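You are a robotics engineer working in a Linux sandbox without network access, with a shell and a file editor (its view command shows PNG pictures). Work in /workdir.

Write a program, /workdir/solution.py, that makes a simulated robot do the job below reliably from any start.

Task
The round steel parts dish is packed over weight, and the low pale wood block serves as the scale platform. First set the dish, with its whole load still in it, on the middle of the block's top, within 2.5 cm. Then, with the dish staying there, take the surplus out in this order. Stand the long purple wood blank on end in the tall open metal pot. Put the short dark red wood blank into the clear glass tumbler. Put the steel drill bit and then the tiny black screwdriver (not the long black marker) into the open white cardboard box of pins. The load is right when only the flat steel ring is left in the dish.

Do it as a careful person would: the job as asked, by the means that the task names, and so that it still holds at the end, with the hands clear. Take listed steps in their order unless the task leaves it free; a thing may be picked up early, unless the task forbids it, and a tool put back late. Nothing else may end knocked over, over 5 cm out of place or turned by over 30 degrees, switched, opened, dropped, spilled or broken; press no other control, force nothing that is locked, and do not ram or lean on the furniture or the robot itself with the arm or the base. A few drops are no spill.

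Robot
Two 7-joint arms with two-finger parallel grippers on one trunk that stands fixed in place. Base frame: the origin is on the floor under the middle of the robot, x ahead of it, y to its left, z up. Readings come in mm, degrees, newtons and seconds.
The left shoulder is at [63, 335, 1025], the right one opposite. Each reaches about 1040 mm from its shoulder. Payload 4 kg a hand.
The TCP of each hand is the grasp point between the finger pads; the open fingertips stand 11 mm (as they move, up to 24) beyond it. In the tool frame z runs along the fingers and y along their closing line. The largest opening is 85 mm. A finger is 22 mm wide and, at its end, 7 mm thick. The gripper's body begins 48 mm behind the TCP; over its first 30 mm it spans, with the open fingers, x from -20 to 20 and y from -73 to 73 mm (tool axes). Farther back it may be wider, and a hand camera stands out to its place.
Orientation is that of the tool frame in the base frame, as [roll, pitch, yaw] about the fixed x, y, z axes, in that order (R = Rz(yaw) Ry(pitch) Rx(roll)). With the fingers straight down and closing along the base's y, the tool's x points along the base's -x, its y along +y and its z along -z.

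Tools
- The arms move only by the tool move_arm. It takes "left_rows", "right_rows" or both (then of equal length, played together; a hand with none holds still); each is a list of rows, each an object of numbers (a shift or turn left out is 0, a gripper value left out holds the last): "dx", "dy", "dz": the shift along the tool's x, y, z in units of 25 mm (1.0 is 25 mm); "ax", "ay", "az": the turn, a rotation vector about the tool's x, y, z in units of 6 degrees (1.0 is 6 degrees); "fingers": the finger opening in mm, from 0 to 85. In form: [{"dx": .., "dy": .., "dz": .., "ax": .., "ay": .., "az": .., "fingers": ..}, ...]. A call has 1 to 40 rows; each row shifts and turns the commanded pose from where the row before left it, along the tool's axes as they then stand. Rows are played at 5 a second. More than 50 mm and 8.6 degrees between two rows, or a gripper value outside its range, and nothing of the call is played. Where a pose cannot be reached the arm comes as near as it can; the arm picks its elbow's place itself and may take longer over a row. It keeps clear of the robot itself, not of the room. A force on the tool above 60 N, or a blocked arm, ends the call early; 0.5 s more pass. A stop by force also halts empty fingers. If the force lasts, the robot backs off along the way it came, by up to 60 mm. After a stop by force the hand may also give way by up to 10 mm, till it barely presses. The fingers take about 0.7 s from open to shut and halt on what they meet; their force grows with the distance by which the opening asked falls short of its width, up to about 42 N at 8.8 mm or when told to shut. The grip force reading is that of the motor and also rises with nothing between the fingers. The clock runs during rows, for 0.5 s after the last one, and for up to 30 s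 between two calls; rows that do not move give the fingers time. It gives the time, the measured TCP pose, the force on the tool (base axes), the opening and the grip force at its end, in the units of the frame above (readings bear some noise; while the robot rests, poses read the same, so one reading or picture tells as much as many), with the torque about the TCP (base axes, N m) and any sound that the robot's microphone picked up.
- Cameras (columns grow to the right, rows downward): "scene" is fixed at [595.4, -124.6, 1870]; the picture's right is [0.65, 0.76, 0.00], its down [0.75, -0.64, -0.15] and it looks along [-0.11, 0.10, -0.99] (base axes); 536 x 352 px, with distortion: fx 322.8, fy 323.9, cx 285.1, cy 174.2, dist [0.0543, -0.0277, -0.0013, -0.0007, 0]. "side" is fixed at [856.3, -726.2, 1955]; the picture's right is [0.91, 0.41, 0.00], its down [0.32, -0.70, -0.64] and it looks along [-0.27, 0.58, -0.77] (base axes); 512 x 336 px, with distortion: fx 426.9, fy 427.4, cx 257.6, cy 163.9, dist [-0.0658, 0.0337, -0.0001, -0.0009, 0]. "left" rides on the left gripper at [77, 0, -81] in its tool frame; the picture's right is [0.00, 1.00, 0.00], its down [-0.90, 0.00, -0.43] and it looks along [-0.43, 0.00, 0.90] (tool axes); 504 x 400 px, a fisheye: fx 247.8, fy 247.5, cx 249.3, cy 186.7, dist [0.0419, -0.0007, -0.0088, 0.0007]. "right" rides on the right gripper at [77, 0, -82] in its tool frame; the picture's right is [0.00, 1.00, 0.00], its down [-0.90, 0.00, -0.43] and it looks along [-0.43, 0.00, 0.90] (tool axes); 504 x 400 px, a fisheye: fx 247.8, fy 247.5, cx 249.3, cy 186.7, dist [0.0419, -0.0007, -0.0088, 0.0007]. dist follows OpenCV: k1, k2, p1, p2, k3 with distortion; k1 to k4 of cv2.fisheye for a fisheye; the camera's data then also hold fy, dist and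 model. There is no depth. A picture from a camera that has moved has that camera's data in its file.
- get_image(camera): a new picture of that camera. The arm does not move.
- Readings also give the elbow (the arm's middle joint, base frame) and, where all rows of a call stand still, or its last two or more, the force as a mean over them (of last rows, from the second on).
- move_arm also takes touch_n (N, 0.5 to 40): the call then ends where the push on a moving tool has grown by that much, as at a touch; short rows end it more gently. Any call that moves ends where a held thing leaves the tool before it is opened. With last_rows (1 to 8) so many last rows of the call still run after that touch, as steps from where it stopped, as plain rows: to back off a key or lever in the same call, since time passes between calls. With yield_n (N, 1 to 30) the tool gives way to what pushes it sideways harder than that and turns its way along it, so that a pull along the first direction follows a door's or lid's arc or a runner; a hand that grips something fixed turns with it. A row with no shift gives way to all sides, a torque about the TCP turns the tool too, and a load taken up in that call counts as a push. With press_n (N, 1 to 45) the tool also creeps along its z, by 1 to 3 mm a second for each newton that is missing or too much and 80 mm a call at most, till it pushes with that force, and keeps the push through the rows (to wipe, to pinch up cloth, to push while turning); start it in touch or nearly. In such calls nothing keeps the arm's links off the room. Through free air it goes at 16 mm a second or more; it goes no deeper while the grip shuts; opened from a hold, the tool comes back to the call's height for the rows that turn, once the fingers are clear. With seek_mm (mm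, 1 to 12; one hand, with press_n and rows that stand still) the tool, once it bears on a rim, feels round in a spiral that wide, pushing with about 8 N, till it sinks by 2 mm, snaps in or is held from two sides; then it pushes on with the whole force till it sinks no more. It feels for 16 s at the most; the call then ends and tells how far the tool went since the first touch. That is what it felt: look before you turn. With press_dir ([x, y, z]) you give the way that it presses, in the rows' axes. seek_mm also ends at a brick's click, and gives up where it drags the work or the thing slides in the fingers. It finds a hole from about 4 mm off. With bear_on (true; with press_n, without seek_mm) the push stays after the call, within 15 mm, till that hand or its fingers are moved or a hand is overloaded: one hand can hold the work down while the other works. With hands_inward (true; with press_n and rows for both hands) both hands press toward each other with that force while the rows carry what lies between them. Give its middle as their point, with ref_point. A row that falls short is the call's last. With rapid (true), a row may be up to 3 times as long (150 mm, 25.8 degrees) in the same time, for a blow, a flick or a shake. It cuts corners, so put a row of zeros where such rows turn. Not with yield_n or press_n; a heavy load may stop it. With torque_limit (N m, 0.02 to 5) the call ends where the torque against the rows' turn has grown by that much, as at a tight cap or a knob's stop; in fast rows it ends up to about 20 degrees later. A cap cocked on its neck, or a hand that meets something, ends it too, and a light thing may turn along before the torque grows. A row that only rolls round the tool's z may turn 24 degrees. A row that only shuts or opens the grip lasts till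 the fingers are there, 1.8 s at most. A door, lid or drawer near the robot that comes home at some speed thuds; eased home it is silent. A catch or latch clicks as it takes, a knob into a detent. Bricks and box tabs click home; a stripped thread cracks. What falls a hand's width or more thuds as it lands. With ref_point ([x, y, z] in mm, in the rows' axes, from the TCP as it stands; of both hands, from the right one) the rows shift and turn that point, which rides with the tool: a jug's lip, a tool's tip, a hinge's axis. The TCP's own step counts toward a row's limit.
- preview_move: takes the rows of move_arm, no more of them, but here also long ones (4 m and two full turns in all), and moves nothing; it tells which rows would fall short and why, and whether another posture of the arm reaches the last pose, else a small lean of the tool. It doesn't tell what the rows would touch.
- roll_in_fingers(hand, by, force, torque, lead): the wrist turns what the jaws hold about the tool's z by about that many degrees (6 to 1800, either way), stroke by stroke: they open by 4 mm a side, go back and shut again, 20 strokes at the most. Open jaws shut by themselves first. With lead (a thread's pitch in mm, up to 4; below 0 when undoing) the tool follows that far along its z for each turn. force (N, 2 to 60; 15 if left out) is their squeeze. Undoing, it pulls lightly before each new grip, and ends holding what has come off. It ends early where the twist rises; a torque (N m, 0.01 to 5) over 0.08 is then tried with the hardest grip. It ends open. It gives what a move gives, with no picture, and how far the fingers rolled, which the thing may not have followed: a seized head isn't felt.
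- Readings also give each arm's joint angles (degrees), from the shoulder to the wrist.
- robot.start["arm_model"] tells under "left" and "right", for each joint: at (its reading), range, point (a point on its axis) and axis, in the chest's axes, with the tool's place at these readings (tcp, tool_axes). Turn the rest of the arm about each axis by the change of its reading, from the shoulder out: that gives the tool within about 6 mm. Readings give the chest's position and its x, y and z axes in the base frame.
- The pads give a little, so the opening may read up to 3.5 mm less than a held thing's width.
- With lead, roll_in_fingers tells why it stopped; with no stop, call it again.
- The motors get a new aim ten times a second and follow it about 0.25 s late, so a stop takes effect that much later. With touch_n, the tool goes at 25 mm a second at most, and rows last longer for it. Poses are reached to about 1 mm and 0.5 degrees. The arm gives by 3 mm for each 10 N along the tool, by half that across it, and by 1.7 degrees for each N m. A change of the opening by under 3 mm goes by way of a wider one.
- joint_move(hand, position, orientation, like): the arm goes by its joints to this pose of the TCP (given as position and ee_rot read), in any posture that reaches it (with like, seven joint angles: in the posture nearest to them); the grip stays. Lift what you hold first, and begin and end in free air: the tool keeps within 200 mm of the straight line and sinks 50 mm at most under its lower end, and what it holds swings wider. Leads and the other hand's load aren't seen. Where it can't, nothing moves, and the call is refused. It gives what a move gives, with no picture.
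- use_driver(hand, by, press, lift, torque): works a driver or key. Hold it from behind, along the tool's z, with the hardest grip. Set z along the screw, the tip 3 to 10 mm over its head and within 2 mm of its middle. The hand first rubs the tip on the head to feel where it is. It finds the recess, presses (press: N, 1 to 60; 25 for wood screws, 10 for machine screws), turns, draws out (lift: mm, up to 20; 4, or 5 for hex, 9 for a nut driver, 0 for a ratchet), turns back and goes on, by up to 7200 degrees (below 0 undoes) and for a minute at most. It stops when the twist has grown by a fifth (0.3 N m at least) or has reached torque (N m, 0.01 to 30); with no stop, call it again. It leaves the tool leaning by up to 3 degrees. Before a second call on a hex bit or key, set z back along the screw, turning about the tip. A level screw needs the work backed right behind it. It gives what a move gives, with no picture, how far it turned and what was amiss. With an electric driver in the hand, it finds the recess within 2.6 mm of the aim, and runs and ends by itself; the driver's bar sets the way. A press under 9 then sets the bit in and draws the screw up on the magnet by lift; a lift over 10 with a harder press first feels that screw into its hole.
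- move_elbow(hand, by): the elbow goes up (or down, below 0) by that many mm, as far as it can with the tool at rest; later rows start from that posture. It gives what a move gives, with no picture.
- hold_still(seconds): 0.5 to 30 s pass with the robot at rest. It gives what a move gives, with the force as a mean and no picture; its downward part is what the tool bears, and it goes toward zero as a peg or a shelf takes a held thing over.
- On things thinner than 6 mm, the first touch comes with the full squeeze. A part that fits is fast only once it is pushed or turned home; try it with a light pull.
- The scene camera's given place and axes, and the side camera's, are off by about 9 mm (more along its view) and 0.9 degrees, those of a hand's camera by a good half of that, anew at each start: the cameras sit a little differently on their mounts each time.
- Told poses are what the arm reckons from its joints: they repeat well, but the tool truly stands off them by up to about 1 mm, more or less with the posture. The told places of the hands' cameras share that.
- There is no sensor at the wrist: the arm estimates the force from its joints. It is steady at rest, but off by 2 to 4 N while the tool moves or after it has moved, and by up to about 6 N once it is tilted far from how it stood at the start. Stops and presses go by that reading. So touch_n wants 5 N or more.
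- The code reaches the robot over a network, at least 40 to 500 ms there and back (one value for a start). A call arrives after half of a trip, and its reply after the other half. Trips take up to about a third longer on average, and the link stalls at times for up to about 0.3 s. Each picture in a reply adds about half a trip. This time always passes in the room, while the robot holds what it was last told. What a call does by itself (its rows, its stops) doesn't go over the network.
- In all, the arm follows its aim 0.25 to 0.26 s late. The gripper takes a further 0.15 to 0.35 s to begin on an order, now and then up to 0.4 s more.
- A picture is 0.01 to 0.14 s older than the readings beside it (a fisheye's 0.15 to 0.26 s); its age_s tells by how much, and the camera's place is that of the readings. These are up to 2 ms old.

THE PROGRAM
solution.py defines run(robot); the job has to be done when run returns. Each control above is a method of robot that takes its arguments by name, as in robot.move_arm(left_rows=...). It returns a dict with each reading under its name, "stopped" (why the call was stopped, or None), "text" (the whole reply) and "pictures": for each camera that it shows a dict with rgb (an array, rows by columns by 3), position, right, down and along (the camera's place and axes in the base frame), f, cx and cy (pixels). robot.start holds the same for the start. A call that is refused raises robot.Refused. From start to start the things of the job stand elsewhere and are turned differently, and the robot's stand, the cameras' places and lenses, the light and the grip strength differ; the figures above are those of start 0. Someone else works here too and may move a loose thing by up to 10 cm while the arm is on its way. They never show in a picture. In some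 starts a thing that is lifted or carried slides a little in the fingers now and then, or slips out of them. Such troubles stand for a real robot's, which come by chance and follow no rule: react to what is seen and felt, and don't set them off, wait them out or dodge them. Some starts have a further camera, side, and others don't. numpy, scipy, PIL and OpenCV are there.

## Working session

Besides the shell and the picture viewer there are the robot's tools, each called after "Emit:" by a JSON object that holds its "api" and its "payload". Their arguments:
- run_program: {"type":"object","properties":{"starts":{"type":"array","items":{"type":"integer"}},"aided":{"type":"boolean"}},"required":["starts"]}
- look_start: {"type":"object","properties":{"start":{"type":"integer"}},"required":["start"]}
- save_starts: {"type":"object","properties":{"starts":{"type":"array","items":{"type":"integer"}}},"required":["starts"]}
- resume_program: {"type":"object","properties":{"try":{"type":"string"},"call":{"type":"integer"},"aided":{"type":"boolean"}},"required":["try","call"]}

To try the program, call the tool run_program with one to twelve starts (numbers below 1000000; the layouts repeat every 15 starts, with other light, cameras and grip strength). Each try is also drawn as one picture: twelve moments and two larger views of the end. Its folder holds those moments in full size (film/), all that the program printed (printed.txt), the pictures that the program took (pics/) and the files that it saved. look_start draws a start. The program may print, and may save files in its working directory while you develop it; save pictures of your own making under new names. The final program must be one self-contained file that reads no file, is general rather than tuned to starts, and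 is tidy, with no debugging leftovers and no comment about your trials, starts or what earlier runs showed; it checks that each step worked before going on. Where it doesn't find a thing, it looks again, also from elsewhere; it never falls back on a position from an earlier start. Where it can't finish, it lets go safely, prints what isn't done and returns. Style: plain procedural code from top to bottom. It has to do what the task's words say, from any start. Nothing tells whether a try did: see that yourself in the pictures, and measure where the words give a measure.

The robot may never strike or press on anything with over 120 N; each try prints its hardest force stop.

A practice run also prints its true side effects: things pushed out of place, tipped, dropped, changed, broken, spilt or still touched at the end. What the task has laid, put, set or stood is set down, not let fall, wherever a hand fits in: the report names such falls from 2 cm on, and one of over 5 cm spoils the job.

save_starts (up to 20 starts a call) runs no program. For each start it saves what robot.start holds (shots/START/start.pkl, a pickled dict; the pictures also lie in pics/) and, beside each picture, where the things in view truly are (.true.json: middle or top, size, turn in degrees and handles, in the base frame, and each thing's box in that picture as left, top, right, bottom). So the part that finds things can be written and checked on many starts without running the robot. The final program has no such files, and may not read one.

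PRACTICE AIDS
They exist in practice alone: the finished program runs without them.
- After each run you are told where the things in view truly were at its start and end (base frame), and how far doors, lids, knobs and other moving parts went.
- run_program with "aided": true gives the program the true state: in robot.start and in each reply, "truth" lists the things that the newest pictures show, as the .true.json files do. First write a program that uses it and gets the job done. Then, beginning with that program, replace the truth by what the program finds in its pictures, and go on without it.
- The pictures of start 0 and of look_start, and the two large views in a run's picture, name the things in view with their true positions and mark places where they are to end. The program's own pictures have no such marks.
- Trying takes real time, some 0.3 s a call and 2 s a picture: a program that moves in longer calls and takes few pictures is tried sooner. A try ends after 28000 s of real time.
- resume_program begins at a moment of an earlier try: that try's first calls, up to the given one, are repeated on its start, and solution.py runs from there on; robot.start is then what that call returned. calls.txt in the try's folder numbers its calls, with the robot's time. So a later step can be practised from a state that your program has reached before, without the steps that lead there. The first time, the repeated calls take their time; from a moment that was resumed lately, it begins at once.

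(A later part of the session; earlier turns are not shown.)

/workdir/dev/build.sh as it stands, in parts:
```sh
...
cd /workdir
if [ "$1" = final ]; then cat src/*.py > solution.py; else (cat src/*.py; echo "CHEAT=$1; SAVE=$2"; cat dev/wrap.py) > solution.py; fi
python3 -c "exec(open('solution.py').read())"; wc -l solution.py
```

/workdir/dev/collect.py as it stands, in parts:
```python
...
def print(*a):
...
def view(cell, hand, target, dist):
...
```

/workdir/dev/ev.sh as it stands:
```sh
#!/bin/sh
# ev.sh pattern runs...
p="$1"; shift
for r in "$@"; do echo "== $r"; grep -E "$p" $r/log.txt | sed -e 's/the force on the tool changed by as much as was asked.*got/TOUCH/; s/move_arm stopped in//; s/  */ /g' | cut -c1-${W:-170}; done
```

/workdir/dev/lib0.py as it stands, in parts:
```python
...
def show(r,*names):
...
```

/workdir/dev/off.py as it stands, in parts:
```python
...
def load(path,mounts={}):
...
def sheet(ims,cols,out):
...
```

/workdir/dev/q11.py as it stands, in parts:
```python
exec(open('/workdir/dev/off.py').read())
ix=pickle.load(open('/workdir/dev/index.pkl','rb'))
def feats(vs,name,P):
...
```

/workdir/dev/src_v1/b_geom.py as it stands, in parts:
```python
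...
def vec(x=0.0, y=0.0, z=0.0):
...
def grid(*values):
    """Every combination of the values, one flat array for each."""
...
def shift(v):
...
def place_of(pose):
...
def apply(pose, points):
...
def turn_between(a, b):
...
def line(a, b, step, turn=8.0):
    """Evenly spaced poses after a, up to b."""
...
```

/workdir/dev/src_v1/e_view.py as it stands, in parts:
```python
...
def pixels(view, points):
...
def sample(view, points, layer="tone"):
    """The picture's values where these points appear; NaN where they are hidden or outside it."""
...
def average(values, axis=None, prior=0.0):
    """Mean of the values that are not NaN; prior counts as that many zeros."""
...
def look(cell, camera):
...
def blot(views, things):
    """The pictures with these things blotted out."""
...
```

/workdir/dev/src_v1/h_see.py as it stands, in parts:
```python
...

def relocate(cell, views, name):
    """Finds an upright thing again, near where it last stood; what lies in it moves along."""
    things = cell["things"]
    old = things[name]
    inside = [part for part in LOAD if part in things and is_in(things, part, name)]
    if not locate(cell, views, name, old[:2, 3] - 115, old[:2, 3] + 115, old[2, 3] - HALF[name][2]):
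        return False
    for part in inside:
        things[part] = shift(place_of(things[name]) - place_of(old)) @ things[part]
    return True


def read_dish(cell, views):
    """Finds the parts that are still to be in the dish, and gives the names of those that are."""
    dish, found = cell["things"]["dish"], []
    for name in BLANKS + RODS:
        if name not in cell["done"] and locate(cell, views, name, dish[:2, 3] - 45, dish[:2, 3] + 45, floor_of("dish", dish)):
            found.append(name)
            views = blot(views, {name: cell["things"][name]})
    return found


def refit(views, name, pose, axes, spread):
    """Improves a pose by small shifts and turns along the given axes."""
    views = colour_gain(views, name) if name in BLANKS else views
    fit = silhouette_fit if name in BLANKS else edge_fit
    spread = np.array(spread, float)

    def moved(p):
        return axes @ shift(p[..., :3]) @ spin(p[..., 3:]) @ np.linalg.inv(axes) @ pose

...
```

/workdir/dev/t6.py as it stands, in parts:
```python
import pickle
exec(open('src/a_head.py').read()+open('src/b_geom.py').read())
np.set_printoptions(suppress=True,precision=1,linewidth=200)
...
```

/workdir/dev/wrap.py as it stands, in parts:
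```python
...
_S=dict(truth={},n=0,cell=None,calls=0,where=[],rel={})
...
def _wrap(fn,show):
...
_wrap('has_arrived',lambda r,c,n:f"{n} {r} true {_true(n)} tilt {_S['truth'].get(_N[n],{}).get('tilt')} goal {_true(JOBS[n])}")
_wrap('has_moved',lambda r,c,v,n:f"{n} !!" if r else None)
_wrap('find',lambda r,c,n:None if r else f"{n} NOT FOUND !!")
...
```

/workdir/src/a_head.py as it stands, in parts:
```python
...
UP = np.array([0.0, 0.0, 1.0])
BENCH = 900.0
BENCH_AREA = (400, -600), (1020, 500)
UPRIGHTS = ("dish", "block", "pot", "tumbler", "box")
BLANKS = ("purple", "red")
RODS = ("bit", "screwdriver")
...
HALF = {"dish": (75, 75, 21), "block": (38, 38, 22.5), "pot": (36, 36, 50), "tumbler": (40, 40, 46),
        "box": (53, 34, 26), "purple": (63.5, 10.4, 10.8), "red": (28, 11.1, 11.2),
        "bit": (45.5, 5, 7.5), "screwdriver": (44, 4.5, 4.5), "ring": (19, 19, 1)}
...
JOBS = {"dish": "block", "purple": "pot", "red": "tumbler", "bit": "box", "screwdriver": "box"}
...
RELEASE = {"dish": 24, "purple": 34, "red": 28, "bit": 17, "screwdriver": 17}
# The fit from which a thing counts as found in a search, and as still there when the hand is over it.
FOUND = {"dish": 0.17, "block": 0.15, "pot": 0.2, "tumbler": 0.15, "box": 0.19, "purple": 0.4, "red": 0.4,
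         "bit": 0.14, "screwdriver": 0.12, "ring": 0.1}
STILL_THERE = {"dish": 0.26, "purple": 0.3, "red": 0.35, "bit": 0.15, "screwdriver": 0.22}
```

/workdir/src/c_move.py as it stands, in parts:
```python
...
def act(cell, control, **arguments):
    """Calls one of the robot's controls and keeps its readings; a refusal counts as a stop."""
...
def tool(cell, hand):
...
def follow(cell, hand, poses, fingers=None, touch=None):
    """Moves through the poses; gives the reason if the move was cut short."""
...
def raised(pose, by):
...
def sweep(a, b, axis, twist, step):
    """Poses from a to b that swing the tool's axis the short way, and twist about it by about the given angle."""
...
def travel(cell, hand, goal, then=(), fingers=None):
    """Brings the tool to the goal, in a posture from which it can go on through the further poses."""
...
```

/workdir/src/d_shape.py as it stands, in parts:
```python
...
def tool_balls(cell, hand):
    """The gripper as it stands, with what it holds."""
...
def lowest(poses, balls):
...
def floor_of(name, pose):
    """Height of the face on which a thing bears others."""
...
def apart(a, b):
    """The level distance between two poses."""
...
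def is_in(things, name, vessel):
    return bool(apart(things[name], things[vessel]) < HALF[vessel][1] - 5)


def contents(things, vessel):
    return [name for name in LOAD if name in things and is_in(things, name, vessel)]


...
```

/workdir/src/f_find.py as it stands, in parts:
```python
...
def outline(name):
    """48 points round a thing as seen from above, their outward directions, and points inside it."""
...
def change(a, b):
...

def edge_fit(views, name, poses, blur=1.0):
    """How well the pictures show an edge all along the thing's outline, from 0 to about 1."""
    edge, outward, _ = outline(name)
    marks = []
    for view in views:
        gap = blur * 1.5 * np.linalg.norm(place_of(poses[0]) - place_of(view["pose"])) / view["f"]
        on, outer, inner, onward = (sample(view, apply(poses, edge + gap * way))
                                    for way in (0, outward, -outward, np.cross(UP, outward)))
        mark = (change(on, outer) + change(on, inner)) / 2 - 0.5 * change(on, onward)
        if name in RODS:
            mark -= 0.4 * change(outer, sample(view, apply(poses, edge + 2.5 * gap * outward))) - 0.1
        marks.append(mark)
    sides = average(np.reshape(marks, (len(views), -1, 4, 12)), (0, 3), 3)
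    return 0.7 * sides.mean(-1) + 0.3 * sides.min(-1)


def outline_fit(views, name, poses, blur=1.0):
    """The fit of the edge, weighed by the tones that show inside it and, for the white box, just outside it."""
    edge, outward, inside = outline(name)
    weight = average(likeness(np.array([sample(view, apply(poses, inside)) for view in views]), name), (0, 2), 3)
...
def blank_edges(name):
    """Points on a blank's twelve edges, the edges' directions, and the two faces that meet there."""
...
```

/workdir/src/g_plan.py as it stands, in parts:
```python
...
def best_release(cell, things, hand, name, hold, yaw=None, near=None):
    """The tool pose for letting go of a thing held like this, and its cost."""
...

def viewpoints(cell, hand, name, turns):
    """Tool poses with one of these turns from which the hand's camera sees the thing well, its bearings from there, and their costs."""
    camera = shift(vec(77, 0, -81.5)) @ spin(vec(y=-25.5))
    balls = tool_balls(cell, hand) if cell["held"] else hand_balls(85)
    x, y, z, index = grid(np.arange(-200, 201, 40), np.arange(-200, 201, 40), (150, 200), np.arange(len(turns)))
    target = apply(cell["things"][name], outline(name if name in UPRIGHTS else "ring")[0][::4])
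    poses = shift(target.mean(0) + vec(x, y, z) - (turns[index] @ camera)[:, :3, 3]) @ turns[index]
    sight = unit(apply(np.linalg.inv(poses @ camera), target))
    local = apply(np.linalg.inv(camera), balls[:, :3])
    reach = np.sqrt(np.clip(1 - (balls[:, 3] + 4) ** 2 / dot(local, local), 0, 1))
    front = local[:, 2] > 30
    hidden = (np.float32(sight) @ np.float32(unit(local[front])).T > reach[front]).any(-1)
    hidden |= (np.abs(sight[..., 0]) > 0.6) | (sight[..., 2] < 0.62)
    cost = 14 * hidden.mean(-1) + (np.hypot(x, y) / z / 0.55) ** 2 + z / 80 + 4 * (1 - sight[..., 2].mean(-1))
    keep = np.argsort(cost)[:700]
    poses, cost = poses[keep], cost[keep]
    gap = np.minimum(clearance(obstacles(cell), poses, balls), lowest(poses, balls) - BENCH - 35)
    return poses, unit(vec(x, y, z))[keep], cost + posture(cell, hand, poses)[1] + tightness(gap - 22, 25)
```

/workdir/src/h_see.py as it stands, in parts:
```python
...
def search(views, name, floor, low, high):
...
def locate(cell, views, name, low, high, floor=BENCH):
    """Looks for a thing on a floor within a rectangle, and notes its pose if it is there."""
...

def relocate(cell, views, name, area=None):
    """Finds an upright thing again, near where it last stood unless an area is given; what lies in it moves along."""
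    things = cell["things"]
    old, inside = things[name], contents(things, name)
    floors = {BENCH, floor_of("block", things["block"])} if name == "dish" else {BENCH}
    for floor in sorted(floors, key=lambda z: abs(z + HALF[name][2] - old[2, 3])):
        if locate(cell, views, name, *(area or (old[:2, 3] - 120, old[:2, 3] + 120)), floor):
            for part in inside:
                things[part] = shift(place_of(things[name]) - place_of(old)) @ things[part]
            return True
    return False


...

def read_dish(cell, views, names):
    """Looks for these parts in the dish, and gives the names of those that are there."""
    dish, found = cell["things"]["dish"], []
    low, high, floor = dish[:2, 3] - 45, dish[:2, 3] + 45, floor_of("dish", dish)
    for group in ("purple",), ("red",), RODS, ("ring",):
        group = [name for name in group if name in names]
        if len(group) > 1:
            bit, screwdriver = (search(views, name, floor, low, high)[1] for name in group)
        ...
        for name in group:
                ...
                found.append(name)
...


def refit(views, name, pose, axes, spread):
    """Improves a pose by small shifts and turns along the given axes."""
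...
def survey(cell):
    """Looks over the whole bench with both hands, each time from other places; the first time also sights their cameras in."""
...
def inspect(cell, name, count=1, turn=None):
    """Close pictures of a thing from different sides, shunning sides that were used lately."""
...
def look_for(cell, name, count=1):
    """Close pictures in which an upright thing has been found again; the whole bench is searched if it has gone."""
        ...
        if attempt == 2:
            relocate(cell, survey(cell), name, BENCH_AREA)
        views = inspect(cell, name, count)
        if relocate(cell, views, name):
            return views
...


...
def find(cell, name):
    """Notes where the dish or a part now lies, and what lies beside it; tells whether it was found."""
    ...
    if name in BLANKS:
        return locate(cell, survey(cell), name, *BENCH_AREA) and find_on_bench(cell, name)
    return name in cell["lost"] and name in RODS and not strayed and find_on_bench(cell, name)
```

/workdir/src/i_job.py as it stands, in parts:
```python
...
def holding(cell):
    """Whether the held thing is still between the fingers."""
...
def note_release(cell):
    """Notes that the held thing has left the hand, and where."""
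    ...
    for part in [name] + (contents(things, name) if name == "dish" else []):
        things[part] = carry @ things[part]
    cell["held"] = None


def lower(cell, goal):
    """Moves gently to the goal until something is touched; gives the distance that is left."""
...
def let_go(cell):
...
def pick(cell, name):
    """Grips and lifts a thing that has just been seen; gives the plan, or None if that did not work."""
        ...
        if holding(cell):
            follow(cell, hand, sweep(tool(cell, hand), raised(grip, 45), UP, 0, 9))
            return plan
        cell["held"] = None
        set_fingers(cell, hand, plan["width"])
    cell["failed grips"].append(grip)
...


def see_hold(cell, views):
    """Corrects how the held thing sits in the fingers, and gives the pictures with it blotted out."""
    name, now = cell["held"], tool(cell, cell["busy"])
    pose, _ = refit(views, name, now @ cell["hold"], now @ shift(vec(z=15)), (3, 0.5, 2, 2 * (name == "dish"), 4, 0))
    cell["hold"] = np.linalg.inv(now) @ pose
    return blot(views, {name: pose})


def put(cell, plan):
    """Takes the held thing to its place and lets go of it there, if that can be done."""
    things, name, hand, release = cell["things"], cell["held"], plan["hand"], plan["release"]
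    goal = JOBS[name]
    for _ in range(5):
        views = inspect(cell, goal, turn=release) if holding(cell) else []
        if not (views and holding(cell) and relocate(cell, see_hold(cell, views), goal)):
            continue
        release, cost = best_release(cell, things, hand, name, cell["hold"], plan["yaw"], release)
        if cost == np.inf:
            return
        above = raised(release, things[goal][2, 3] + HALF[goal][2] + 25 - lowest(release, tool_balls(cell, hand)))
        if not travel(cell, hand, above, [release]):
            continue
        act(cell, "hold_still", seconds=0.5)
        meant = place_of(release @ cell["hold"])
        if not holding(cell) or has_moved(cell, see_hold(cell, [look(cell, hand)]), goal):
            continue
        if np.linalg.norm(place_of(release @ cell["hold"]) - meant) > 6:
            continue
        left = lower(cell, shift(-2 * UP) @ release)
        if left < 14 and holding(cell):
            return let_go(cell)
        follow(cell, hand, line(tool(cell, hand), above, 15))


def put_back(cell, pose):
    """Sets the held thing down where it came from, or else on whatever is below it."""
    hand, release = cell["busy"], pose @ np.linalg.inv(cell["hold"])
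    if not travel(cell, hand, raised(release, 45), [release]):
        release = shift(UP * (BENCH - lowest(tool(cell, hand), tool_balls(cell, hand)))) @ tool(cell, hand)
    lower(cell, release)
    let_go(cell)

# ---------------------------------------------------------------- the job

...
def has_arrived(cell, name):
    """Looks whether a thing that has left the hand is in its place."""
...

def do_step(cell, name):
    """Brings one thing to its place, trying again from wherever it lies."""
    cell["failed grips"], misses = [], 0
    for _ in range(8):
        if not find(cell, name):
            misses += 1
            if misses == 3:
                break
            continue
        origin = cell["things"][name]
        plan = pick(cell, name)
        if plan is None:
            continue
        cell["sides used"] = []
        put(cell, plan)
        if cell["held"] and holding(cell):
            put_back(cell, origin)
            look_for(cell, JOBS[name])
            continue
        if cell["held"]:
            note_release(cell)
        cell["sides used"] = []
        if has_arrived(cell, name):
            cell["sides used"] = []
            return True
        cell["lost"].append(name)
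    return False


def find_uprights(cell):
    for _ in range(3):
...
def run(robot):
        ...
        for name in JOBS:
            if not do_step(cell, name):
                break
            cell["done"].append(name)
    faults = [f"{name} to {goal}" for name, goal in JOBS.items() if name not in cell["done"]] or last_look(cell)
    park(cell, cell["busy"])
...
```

```bash
cd /workdir && cat > dev/q12.py <<'EOF'
exec(open('/workdir/dev/off.py').read())
ix=pickle.load(open('/workdir/dev/index.pkl','rb'))
rng=np.random.default_rng(1)
def marks(views,name,poses):
    edge, outward, _ = outline(name); view=views[0]
    gap = 1.5 * np.linalg.norm(place_of(poses[0]) - place_of(view["pose"])) / view["f"]
    on, outer, inner, onward = (sample(view, apply(poses, edge + gap * way)) for way in (0, outward, -outward, np.cross(UP, outward)))
    return (change(on, outer) + change(on, inner)) / 2 - 0.5 * change(on, onward)
def vis(vs,name,P):
    x,y=grid(np.arange(-3,3.1,1),np.arange(-3,3.1,1))
    m=marks(vs,name,shift(vec(x,y))@P); s=average(m,-1,4); i=s.argmax(); return s[i],np.sum(~np.isnan(m[i]))
for goal in ('block','pot','tumbler','box'):
    T=[];F=[]
    for e in ix:
        w=e['where']
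        if not w or JOBS.get(w[0].split(':')[-1])!=goal or not w[-1].startswith('put') or not e['held']: continue
        v=load(e['path']); X=v['extra']; P=X['things'][goal].copy(); vs=[v]
        for h,(n,hold) in X['held'].items(): vs=blot(vs,{n:tool(v['cell'],h)@hold})
        T.append(vis(vs,goal,P))
        for k in range(8):
            a=rng.uniform(0,6.28); d=rng.uniform(15,100); F.append((*vis(vs,goal,shift(vec(np.cos(a),np.sin(a))*d)@P),d))
    T=np.array(T);F=np.array(F); i=np.argsort(T[:,0]); j=np.argsort(-F[:,0])
    print(goal,'true',T[i,0][:10],'n',T[i,1][:10].astype(int),'false',F[j,0][:8],F[j,2][:8].round(),'90%',np.percentile(F[:,0],90).round(2))
print()
for e in ix:
    w=e['where']
    if not w or not w[-1].startswith('put') or not e['held']: continue
    v=load(e['path']); X=v['extra']; (h,(n,hold)),=X['held'].items()
    if n not in RODS: continue
    now=tool(v['cell'],h); P=now@hold
    A,fa=refit([v],n,P,now@shift(vec(z=15)),(3,.5,2,0,4,0)); B,fb=refit([v],n,P,now@shift(vec(z=15)),(.7,.5,.7,0,1,0))
    print(e['path'][-15:-4],n[:3],'wide %.2f %.1f narrow %.2f %.1f'%(fa,np.linalg.norm(place_of(A-P)),fb,np.linalg.norm(place_of(B-P))), 'true err %.1f/%.1f'%(np.linalg.norm(place_of(A)-v['truth'][n]['centre']),np.linalg.norm(place_of(B)-v['truth'][n]['centre'])) if n in v['truth'] else '')
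EOF
python3 dev/q12.py; W=120 dev/ev.sh 'lower|pick dish' runs/010* | grep -A2 'pick dish' | grep -E 'lower'; grep -h -A12 'pick dish' runs/010*/log.txt | grep -E 'lower|TOUCH|STOP' | cut -c1-150
```

```text
block true [0.   0.   0.13 0.13 0.13 0.14 0.15 0.22 0.22 0.27] n [0 0 2 2 1 1 1 3 3 5] false [0.28 0.28 0.26 0.25 0.24 0.23 0.23 0.22] [42. 17. 20. 39. 20. 88. 18. 28.] 90% 0.2
pot true [0.18 0.6  0.62 0.62 0.62 0.64 0.67 0.68 0.72 0.72] n [ 8 10 10 11 11 11 18 17 20 19] false [0.3  0.29 0.28 0.27 0.26 0.25 0.24 0.24] [36. 24. 79. 19. 26. 17. 15. 18.] 90% 0.22
tumbler true [0.56 0.56 0.57 0.59 0.6  0.6  0.6  0.61 0.61 0.62] n [27 32 30 26 29 29 26 33 30 28] false [0.26 0.24 0.23 0.21 0.2  0.19 0.19 0.18] [74. 18. 79. 61. 76. 39. 42. 38.] 90% 0.18
box true [0.55 0.56 0.56 0.57 0.58 0.59 0.59 0.59 0.59 0.6 ] n [26 34 39 32 33 41 39 35 33 26] false [0.49 0.48 0.45 0.44 0.4  0.38 0.36 0.34] [27. 28. 26. 31. 39. 52. 19. 59.] 90% 0.26

_start0/v30 bit wide 0.25 0.9 narrow 0.24 1.1 true err 1.8/2.0
_start0/v36 scr wide 0.21 2.0 narrow 0.20 0.9 true err 3.5/1.1
start31/v27 bit wide 0.31 1.3 narrow 0.29 1.1 true err 1.0/0.8
start31/v33 scr wide 0.24 1.5 narrow 0.19 0.6 true err 1.1/1.7
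start35/v30 bit wide 0.27 2.9 narrow 0.23 1.0 true err 5.7/4.1
start35/v36 scr wide 0.12 1.2 narrow 0.11 0.6 true err 2.1/1.6
start36/v35 bit wide 0.27 1.0 narrow 0.26 0.8 true err 3.1/2.9
start36/v41 scr wide 0.22 1.4 narrow 0.21 1.0 true err 2.0/2.8
start37/v32 bit wide 0.27 5.8 narrow 0.24 0.7 true err 7.2/3.1
start40/v27 bit wide 0.29 7.6 narrow 0.24 0.3 true err 9.5/5.2
start40/v33 scr wide 0.18 3.5 narrow 0.25 0.3 true err 5.6/2.3
start44/v31 bit wide 0.29 0.6 narrow 0.29 0.1 
start44/v37 scr wide 0.24 3.0 narrow 0.17 1.2 
start46/v28 bit wide 0.30 1.8 narrow 0.29 1.2 
start46/v34 scr wide 0.25 0.5 narrow 0.25 0.5 
start47/v28 bit wide 0.23 7.4 narrow 0.22 1.4 
start47/v30 bit wide 0.22 6.7 narrow 0.24 0.4 
start47/v33 bit wide 0.22 9.2 narrow 0.23 1.7 
start47/v40 bit wide 0.21 8.4 narrow 0.30 0.7 
start47/v42 bit wide 0.31 0.6 narrow 0.31 0.5 
start47/v48 scr wide 0.17 4.3 narrow 0.19 0.5 
start48/v27 bit wide 0.23 0.8 narrow 0.22 1.0 
start48/v33 scr wide 0.16 1.2 narrow 0.14 0.9 
start49/v28 bit wide 0.31 5.1 narrow 0.21 0.5 
start49/v34 scr wide 0.18 1.0 narrow 0.18 0.9 
 91.7 c55 lower left 0.4 force [-0.3 -0.1 -0.3] w 22.0
 108.8 c66 lower left 3.1 force [-2. -1.9 0.7] w 3.1
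 138.9 c86 lower left 0.5 force [-1.4 -0.8 0. ] w 37.5
 78.3 c44 lower left 3.7 force [-2. 0.8 -1.7] w 4.0
 110.2 c64 lower left 0.5 force [-0.2 0.8 0.5] w 38.4
 69.2 c44 lower left 2.0 force [-0.5 0.5 -0.5] w 3.1
 99.5 c64 lower left 0.9 force [-1. 0.7 1.4] w 38.5
 71.7 c44 lower left 1.8 force [ 1. 1.9 -2.3] w 4.5
 100.9 c64 lower left 0.8 force [0.1 2.2 1.1] w 38.5
 87.8 c44 lower left 3.7 force [-0.3 -0.3 1.5] w 2.7
 122.2 c64 lower left 0.5 force [ 0.5 -1.1 1.2] w 38.1
 76.3 c44 lower left 7.0 force [-0.4 -0.8 -2.7] w 2.7
 105.9 c64 lower left 0.6 force [-2.1 -1.9 0.1] w 38.4
  63.1 c37 STOP move_arm stopped in row 8 (right hand): the held thing left the tool; the commanded pose is now the measured one [array([ 0.5, -1.3, -
 108.8 c66 lower left 3.1 force [-2.  -1.9  0.7] w 3.1
  78.3 c44 STOP move_arm stopped in row 6 (right hand): the force on the tool changed by as much as was asked; the commanded pose now lies on the row'
  78.3 c44 lower left 3.7 force [-2.   0.8 -1.7] w 4.0
  69.2 c44 lower left 2.0 force [-0.5  0.5 -0.5] w 3.1
  71.7 c44 lower left 1.8 force [ 1.   1.9 -2.3] w 4.5
  87.8 c44 lower left 3.7 force [-0.3 -0.3  1.5] w 2.7
  76.3 c44 STOP move_arm stopped in row 6 (right hand): the force on the tool changed by as much as was asked; the commanded pose now lies on the row'
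  76.3 c44 lower left 7.0 force [-0.4 -0.8 -2.7] w 2.7
```

```bash
cd /workdir && cp -r src dev/src_v2 && python3 - <<'EOF'
import re
def sub(path,a,b):
    s=open(path).read(); assert s.count(a)==1,(path,a,s.count(a)); open(path,'w').write(s.replace(a,b))
sub('src/a_head.py','''# The fit from which a thing counts as found in a search, and as still there when the hand is over it.
FOUND = {"dish": 0.17, "block": 0.15, "pot": 0.2, "tumbler": 0.15, "box": 0.19, "purple": 0.4, "red": 0.4,
         "bit": 0.14, "screwdriver": 0.12, "ring": 0.1}
STILL_THERE = {"dish": 0.26, "purple": 0.3, "red": 0.35, "bit": 0.15, "screwdriver": 0.22}
''','''# The fit from which a thing counts as found in a search, and as confirmed in a close picture.
FOUND = {"dish": 0.17, "block": 0.15, "pot": 0.2, "tumbler": 0.15, "box": 0.15, "purple": 0.4, "red": 0.4,
         "bit": 0.14, "screwdriver": 0.12, "ring": 0.1}
CONFIRMED = {"dish": 0.28, "block": 0.29, "pot": 0.47, "tumbler": 0.36, "box": 0.38, "purple": 0.3, "red": 0.35,
             "bit": 0.13, "screwdriver": 0.2}
''')
sub('src/f_find.py','''def edge_fit(views, name, poses, blur=1.0):
    """How well the pictures show an edge all along the thing's outline, from 0 to about 1."""
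''','''def edge_marks(views, name, poses, blur=1.0):
    """For each picture, pose and outline point, how clearly an edge runs there; NaN where it is hidden."""
''')
sub('src/f_find.py','''        marks.append(mark)
    sides = average(np.reshape(marks, (len(views), -1, 4, 12)), (0, 3), 3)
''','''        marks.append(mark)
    return np.array(marks)


def edge_fit(views, name, poses, blur=1.0):
    """How well the pictures show an edge all along the thing's outline, from 0 to about 1."""
    sides = average(edge_marks(views, name, poses, blur).reshape(len(views), -1, 4, 12), (0, 3), 3)
''')
s=open('src/h_see.py').read()
a=s.index('def relocate('); b=s.index('def read_dish(')
s=s[:a]+'''def relocate(cell, views, name):
    """Finds an upright thing again in close pictures, where it last stood or around there; what lies in it moves along."""
    things = cell["things"]
    old = things[name]
    floors = {BENCH, floor_of("block", things["block"])} if name == "dish" else {BENCH}
    for reach in (10, 120):
        for floor in sorted(floors, key=lambda z: abs(z + HALF[name][2] - old[2, 3])):
            pose = search(views, name, floor, old[:2, 3] - reach, old[:2, 3] + reach)[0]
            if edge_fit(views, name, pose[None])[0] > CONFIRMED[name]:
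                for part in contents(things, name):
                    things[part] = shift(place_of(pose) - place_of(old)) @ things[part]
                things[name] = pose
                return True
    return False


def has_moved(cell, views, name):
    """Whether a partly hidden thing has left its noted place: its rim is missing there, or it shows elsewhere."""
    before = dict(cell["things"])
    nearby = shift(vec(*grid(np.arange(-4, 5), np.arange(-4, 5)))) @ before[name]
    marks = edge_marks(views, name, nearby)
    if np.sum(~np.isnan(marks), (0, 2)).min() >= 10:
        return average(marks, (0, 2), 4).max() < 0.45
    if relocate(cell, views, name) and apart(before[name], cell["things"][name]) > 12:
        return True
    cell["things"].update(before)
    return False


'''+s[b:]
s=s.replace('''            relocate(cell, survey(cell), name, BENCH_AREA)
        views = inspect(cell, name, count)
        if relocate(cell, views, name):''','''            locate(cell, survey(cell), name, *BENCH_AREA)
        views = inspect(cell, name, count)
        if views and relocate(cell, views, name):''')
open('src/h_see.py','w').write(s)
sub('src/i_job.py','STILL_THERE','CONFIRMED')
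EOF
cat > dev/q13.py <<'EOF'
exec(open('/workdir/dev/off.py').read())
ix=pickle.load(open('/workdir/dev/index.pkl','rb'))
rng=np.random.default_rng(1)
for goal in ('block','pot','tumbler','box'):
    T=[];F=[]
    for e in ix:
        w=e['where']
        if not w or JOBS.get(w[0].split(':')[-1])!=goal or not w[-1].startswith('put') or not e['held']: continue
        v=load(e['path']); X=v['extra']; P=X['things'][goal].copy(); vs=[v]
        for h,(n,hold) in X['held'].items(): vs=blot(vs,{n:tool(v['cell'],h)@hold})
        m=edge_marks(vs,goal,shift(vec(*grid(np.arange(-4, 5), np.arange(-4, 5))))@P); c=np.sum(~np.isnan(m),(0,2))
        T.append(f"{e['path'][-10:-4]}:{average(m,(0,2),4).max():.2f}/{c.min()}-{c.max()}")
    print(goal,' '.join(T))
EOF
python3 dev/q13.py
```

```text
block t0/v09:0.37/2-8 31/v09:0.31/0-6 32/v09:0.04/0-2 33/v09:0.35/2-8 34/v09:0.13/0-5 35/v09:0.34/2-10 36/v09:0.22/0-4 37/v09:0.33/1-7 38/v09:0.14/0-3 39/v09:0.14/0-9 40/v09:0.15/0-3 41/v09:0.30/0-6 43/v09:0.27/2-7 44/v13:0.38/2-8 45/v09:0.33/2-6 46/v09:0.00/0-0 47/v09:0.13/0-5 48/v09:0.29/2-9 49/v09:0.22/0-6
pot t0/v18:0.72/18-22 31/v15:0.73/19-23 35/v18:0.67/14-18 36/v23:0.72/16-21 37/v20:0.74/25-28 38/v15:0.20/7-9 39/v15:0.72/18-22 40/v15:0.72/17-22 41/v24:0.67/15-18 43/v15:0.74/17-20 44/v19:0.62/10-11 45/v15:0.74/20-24 46/v15:0.62/8-12 47/v15:0.60/9-12 48/v15:0.62/10-12 49/v15:0.64/9-12
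tumbler t0/v24:0.62/25-28 31/v21:0.56/30-33 35/v24:0.56/25-29 36/v29:0.63/25-28 37/v26:0.60/28-32 39/v21:0.59/24-28 40/v21:0.60/24-28 44/v25:0.61/30-34 46/v22:0.66/28-32 47/v21:0.61/28-32 48/v21:0.57/29-32 49/v22:0.60/27-30
box t0/v30:0.60/24-28 t0/v36:0.59/37-40 31/v27:0.56/32-35 31/v33:0.59/32-36 35/v30:0.61/27-31 35/v36:0.56/37-40 36/v35:0.55/22-30 36/v41:0.57/27-34 37/v32:0.62/21-30 40/v27:0.63/29-35 40/v33:0.62/32-36 44/v31:0.62/22-26 44/v37:0.65/29-36 46/v28:0.66/28-34 46/v34:0.63/28-35 47/v28:0.59/32-35 47/v30:0.60/32-36 47/v33:0.61/33-36 47/v40:0.60/31-34 47/v42:0.58/32-35 47/v48:0.60/26-34 48/v27:0.59/36-43 48/v33:0.62/34-42 49/v28:0.64/29-34 49/v34:0.67/28-34
```

```bash
cd /workdir && cat > dev/show.py <<'EOF'
# show.py out cols pkls : pictures with noted things' outlines
exec(open('/workdir/dev/off.py').read())
ims=[]
for f in sys.argv[3:]:
    v=load(f); X=v['extra']; im=v['rgb'].copy(); th=dict(X['things'])
    for h,(n,hold) in X['held'].items(): th[n]=tool(v['cell'],h)@hold
    for n,P in th.items():
        pts=blank_edges(n)[0] if n in BLANKS else outline(n)[0]
        loc=apply(np.linalg.inv(v['pose'])@P,pts)
        for (a,b),l in zip(pixels(v,apply(P,pts)),loc):
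            if l[2]>20 and 0<=a<im.shape[1] and 0<=b<im.shape[0]: im[int(b),int(a)]=(0,255,0)
    cv2.putText(im,f[-11:-4],(5,15),0,.5,(255,255,0),1); ims.append(im)
sheet(ims,int(sys.argv[2]),sys.argv[1])
EOF
python3 dev/show.py /tmp/a.png 2 runs/009_start38/v14.pkl runs/009_start38/v15.pkl runs/010_start46/v15.pkl runs/010_start45/v09.pkl; grep -n 'v1[3-6]\|lower\|STOP' runs/009_start38/log.txt | cut -c1-200
```

```text
14:  56.9 c25 lower left 1.4 force [-0.7 -1.   0.6]
25:  72.1 c34 lower left 2.9 force [-2.4 -2.2  2.8]
35: 100.2 c49 find_outline v13 dish at [ 563. -106.  968.] yaw 0 pitch 0 err [-3.8  3.6  1.6] fit 0.20
36: 100.2 c49 refit v13 purple at [ 565. -112.  979.] yaw 92 pitch -4 err [-2.4 -2.  -1.7] fit -0.21 by [-0.5 -4.9  0. ] [ 0.1  0.  -0.9]
37: 103.5 c51 lower left 0.3 force [ 0.3 -1.   2.5]
43: 115.3 c56 refit v14 purple at [ 884.  316. 1038.] yaw 150 pitch 77 err [14.1 -6.8  1.8] fit 0.12 by [11.  -6.2  1.8] [ -0.  -12.5  -0. ]
44: 115.3 c56 find_outline v14 pot at [912. 223. 950.] yaw 0 pitch 0 err [4.4 1.5 0. ] fit 0.24
45: 122.2 c60 STOP move_arm stopped in row 10 (left hand): the force on the tool changed by as much as was asked; the commanded pose now lies on the row's line, as far along as the tool got [array([ 2
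46: 122.2 c60 lower left 93.6 force [ 2.7 -2.   1.1]
47: 127.1 c64 refit v16 purple at [ 862.  296. 1029.] yaw 164 pitch 83 err [22.6 -5.2 -0.9] fit 0.23 by [ 6.7 -1.6  0.9] [-0.  -6.6 -0. ]
48: 127.1 c64 find_outline v16 pot at [912. 223. 950.] yaw 0 pitch 0 err [4.1 1.8 0. ] fit 0.30
```

View /tmp/a.png

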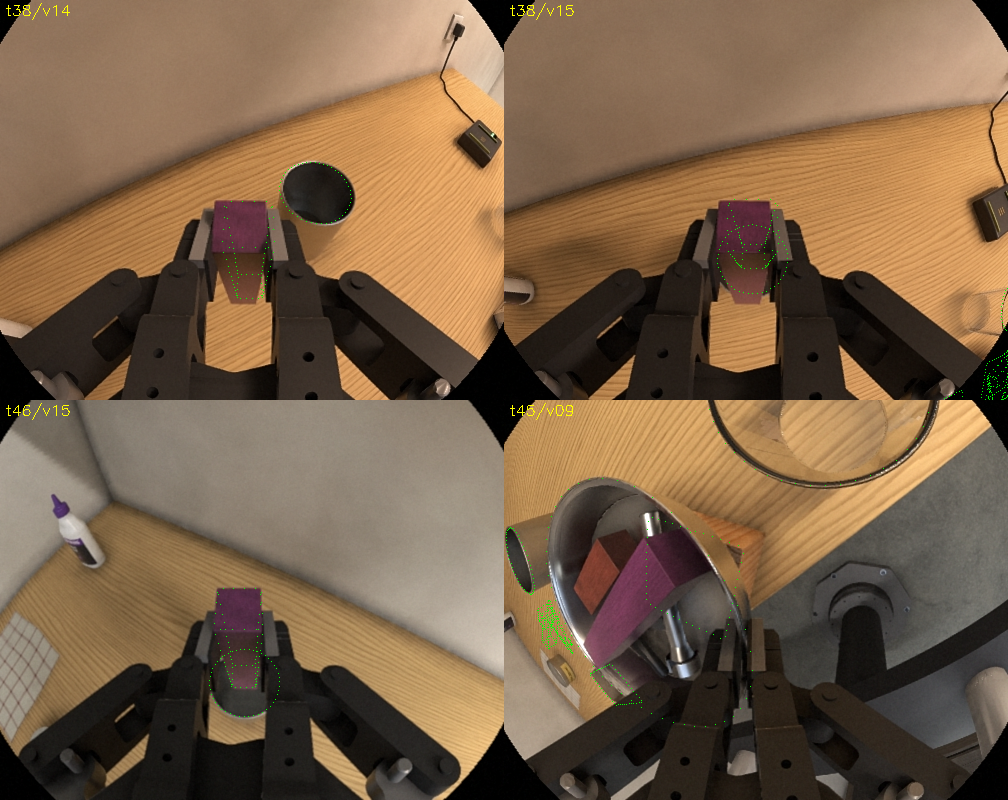

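```bash
cd /workdir && python3 - <<'EOF'
def sub(path,a,b):
    s=open(path).read(); assert s.count(a)==1,(path,a,s.count(a)); open(path,'w').write(s.replace(a,b))
sub('src/h_see.py','.min() >= 10:','.min() >= 8:')
s=open('src/i_job.py').read()
a=s.index('def see_hold('); b=s.index('# ---------------------------------------------------------------- the job')
s=s[:a]+'''def see_hold(cell, views):
    """Corrects how the held thing sits in the fingers, and gives the pictures with it blotted out."""
    name, now = cell["held"], tool(cell, cell["busy"])
    spread = np.array([3, 0.5, 2, 2 * (name == "dish"), 4, 0])
    (pose, fit), (slid, slid_fit) = (refit(views, name, now @ cell["hold"], now @ shift(vec(z=15)), spread * part)
                                     for part in (0.3, 1))
    pose = slid if slid_fit > fit + 0.05 * (name in RODS) else pose
    cell["hold"] = np.linalg.inv(now) @ pose
    return blot(views, {name: pose})


def hover(cell, plan):
    """Brings the held thing to just over its place, as hold and place are now known."""
    things, name, hand = cell["things"], cell["held"], cell["busy"]
    release, cost = best_release(cell, things, hand, name, cell["hold"], plan["yaw"], plan["release"])
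    if cost == np.inf:
        return False
    top = things[JOBS[name]][2, 3] + HALF[JOBS[name]][2]
    above = raised(release, top + 22 - lowest(release, tool_balls(cell, hand)))
    plan["release"], now = release, tool(cell, hand)
    if apart(now, above) < 15 and np.linalg.norm(turn_between(now, above)) < 10:
        return not follow(cell, hand, line(now, above, 10))
    return travel(cell, hand, above, [release])


def put(cell, plan):
    """Takes the held thing to its place and lets go of it there, if that can be done."""
    hand, goal = plan["hand"], JOBS[cell["held"]]
    for _ in range(4):
        views = inspect(cell, goal, turn=plan["release"]) if holding(cell) else []
        if not (views and holding(cell) and relocate(cell, see_hold(cell, views), goal) and hover(cell, plan)):
            continue
        act(cell, "hold_still", seconds=0.5)
        if not holding(cell) or has_moved(cell, see_hold(cell, [look(cell, hand)]), goal) or not hover(cell, plan):
            continue
        above = tool(cell, hand)
        left = lower(cell, shift(-2 * UP) @ plan["release"])
        if not holding(cell):
            return
        if left < 14:
            return let_go(cell)
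        follow(cell, hand, line(tool(cell, hand), above, 15))


def put_back(cell, pose):
    """Sets the held thing down where it came from, or else on whatever is below it."""
    hand, release = cell["busy"], pose @ np.linalg.inv(cell["hold"])
    if not travel(cell, hand, raised(release, 45), [release]):
        release = shift(UP * (BENCH - lowest(tool(cell, hand), tool_balls(cell, hand)))) @ tool(cell, hand)
    if holding(cell):
        lower(cell, release)
        let_go(cell)


'''+s[b:]
a=s.index('def do_step('); b=s.index('def find_uprights(')
s=s[:a]+'''def do_step(cell, name):
    """Brings one thing to its place, trying again from wherever it lies."""
    cell["failed grips"], misses = [], 0
    for _ in range(9):
        if find(cell, name):
            origin = cell["things"][name]
            plan = pick(cell, name)
            if plan is None:
                continue
            put(cell, plan)
            if cell["held"] and holding(cell):
                put_back(cell, origin)
                look_for(cell, JOBS[name]) if not cell["held"] else None
            if cell["held"]:
                note_release(cell)
            cell["handled"].append(name)
        else:
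            misses += 1
        if name in cell["handled"] and has_arrived(cell, name):
            return True
        if misses == 3:
            break
    return False


'''+s[b:]
open('src/i_job.py','w').write(s)
EOF
grep -n '"lost"\|sides used' src/*.py
```

```text
src/h_see.py:107:    for seen, bearing in cell["sides used"]:
src/h_see.py:116:            cell["sides used"].append((name, bearings[pick]))
src/h_see.py:146:    strayed = name in cell["lost"] and not is_in(things, name, "dish")
src/h_see.py:154:    return name in cell["lost"] and name in RODS and not strayed and find_on_bench(cell, name)
src/i_job.py:191:            "busy": None, "held": None, "hold": None, "done": [], "lost": [], "failed grips": [], "sides used": [], "surveys": 0}
```

```bash
cd /workdir && python3 - <<'EOF'
def sub(path,a,b):
    s=open(path).read(); assert s.count(a)==1,(path,a,s.count(a)); open(path,'w').write(s.replace(a,b))
sub('src/i_job.py','''                look_for(cell, JOBS[name]) if not cell["held"] else None
''','')
sub('src/i_job.py','"lost": []','"handled": []')
sub('src/i_job.py','''        things[part] = carry @ things[part]
    cell["held"] = None
''','''        things[part] = carry @ things[part]
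    cell["held"], cell["sides used"] = None, []
''')
sub('src/i_job.py','''            follow(cell, hand, sweep(tool(cell, hand), raised(grip, 45), UP, 0, 9))
            return plan
''','''            follow(cell, hand, sweep(tool(cell, hand), raised(grip, 45), UP, 0, 9))
            cell["sides used"] = []
            return plan
''')
sub('src/i_job.py','''            if not do_step(cell, name):
                break
            cell["done"].append(name)
''','''            if do_step(cell, name):
                cell["done"].append(name)
            elif name not in RODS or is_in(cell["things"], name, "dish"):
                break
''')
s=open('src/h_see.py').read().replace('cell["lost"]','cell["handled"]'); open('src/h_see.py','w').write(s)
sub('src/d_shape.py','return bool(apart(things[name], things[vessel]) < HALF[vessel][1] - 5)','return name in things and bool(apart(things[name], things[vessel]) < HALF[vessel][1] - 5)')
sub('src/d_shape.py','if name in things and is_in(things, name, vessel)]','if is_in(things, name, vessel)]')
sub('src/g_plan.py','''    poses, cost = poses[keep], cost[keep]
    gap = np''','''    poses, cost = poses[keep], cost[keep]
    if cell["held"]:
        cost += exposure(cell["things"], place_of(poses @ cell["hold"]))
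    gap = np''')
sub('src/g_plan.py','''def viewpoints(''','''def exposure(things, points):
    """A cost for holding something out towards the bench's front edge, or over a vessel."""
    front = min(things[name][0, 3] for name in UPRIGHTS)
    over = [np.linalg.norm(points[:, :2] - things[name][:2, 3], axis=1) < 60 for name in ("pot", "tumbler", "box")]
    return np.clip(front - points[:, 0], 0, None) / 10 + 3 * np.any(over, 0)


def viewpoints(''')
sub('dev/wrap.py',"_wrap('has_moved',","_wrap('hover',lambda r,c,p:None if r else 'FAILED')\n_wrap('relocate',lambda r,c,v,n:None if r or 'has_moved' in _S['where'][-1] else f'{n} False !!')\n_wrap('has_moved',")
EOF
dev/build.sh 0 1; sed -n '/^def find(/,$p' src/h_see.py
```

```text
1234 solution.py
def find(cell, name):
    """Notes where the dish or a part now lies, and what lies beside it; tells whether it was found."""
    things = cell["things"]
    strayed = name in cell["handled"] and not is_in(things, name, "dish")
    if strayed and find_on_bench(cell, name):
        return True
    views = look_for(cell, "dish", 2)
    if views and name in ["dish"] + read_dish(cell, views, [part for part in JOBS if part not in cell["done"]]):
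        return True
    if name in BLANKS:
        return locate(cell, survey(cell), name, *BENCH_AREA) and find_on_bench(cell, name)
    return name in cell["handled"] and name in RODS and not strayed and find_on_bench(cell, name)
```

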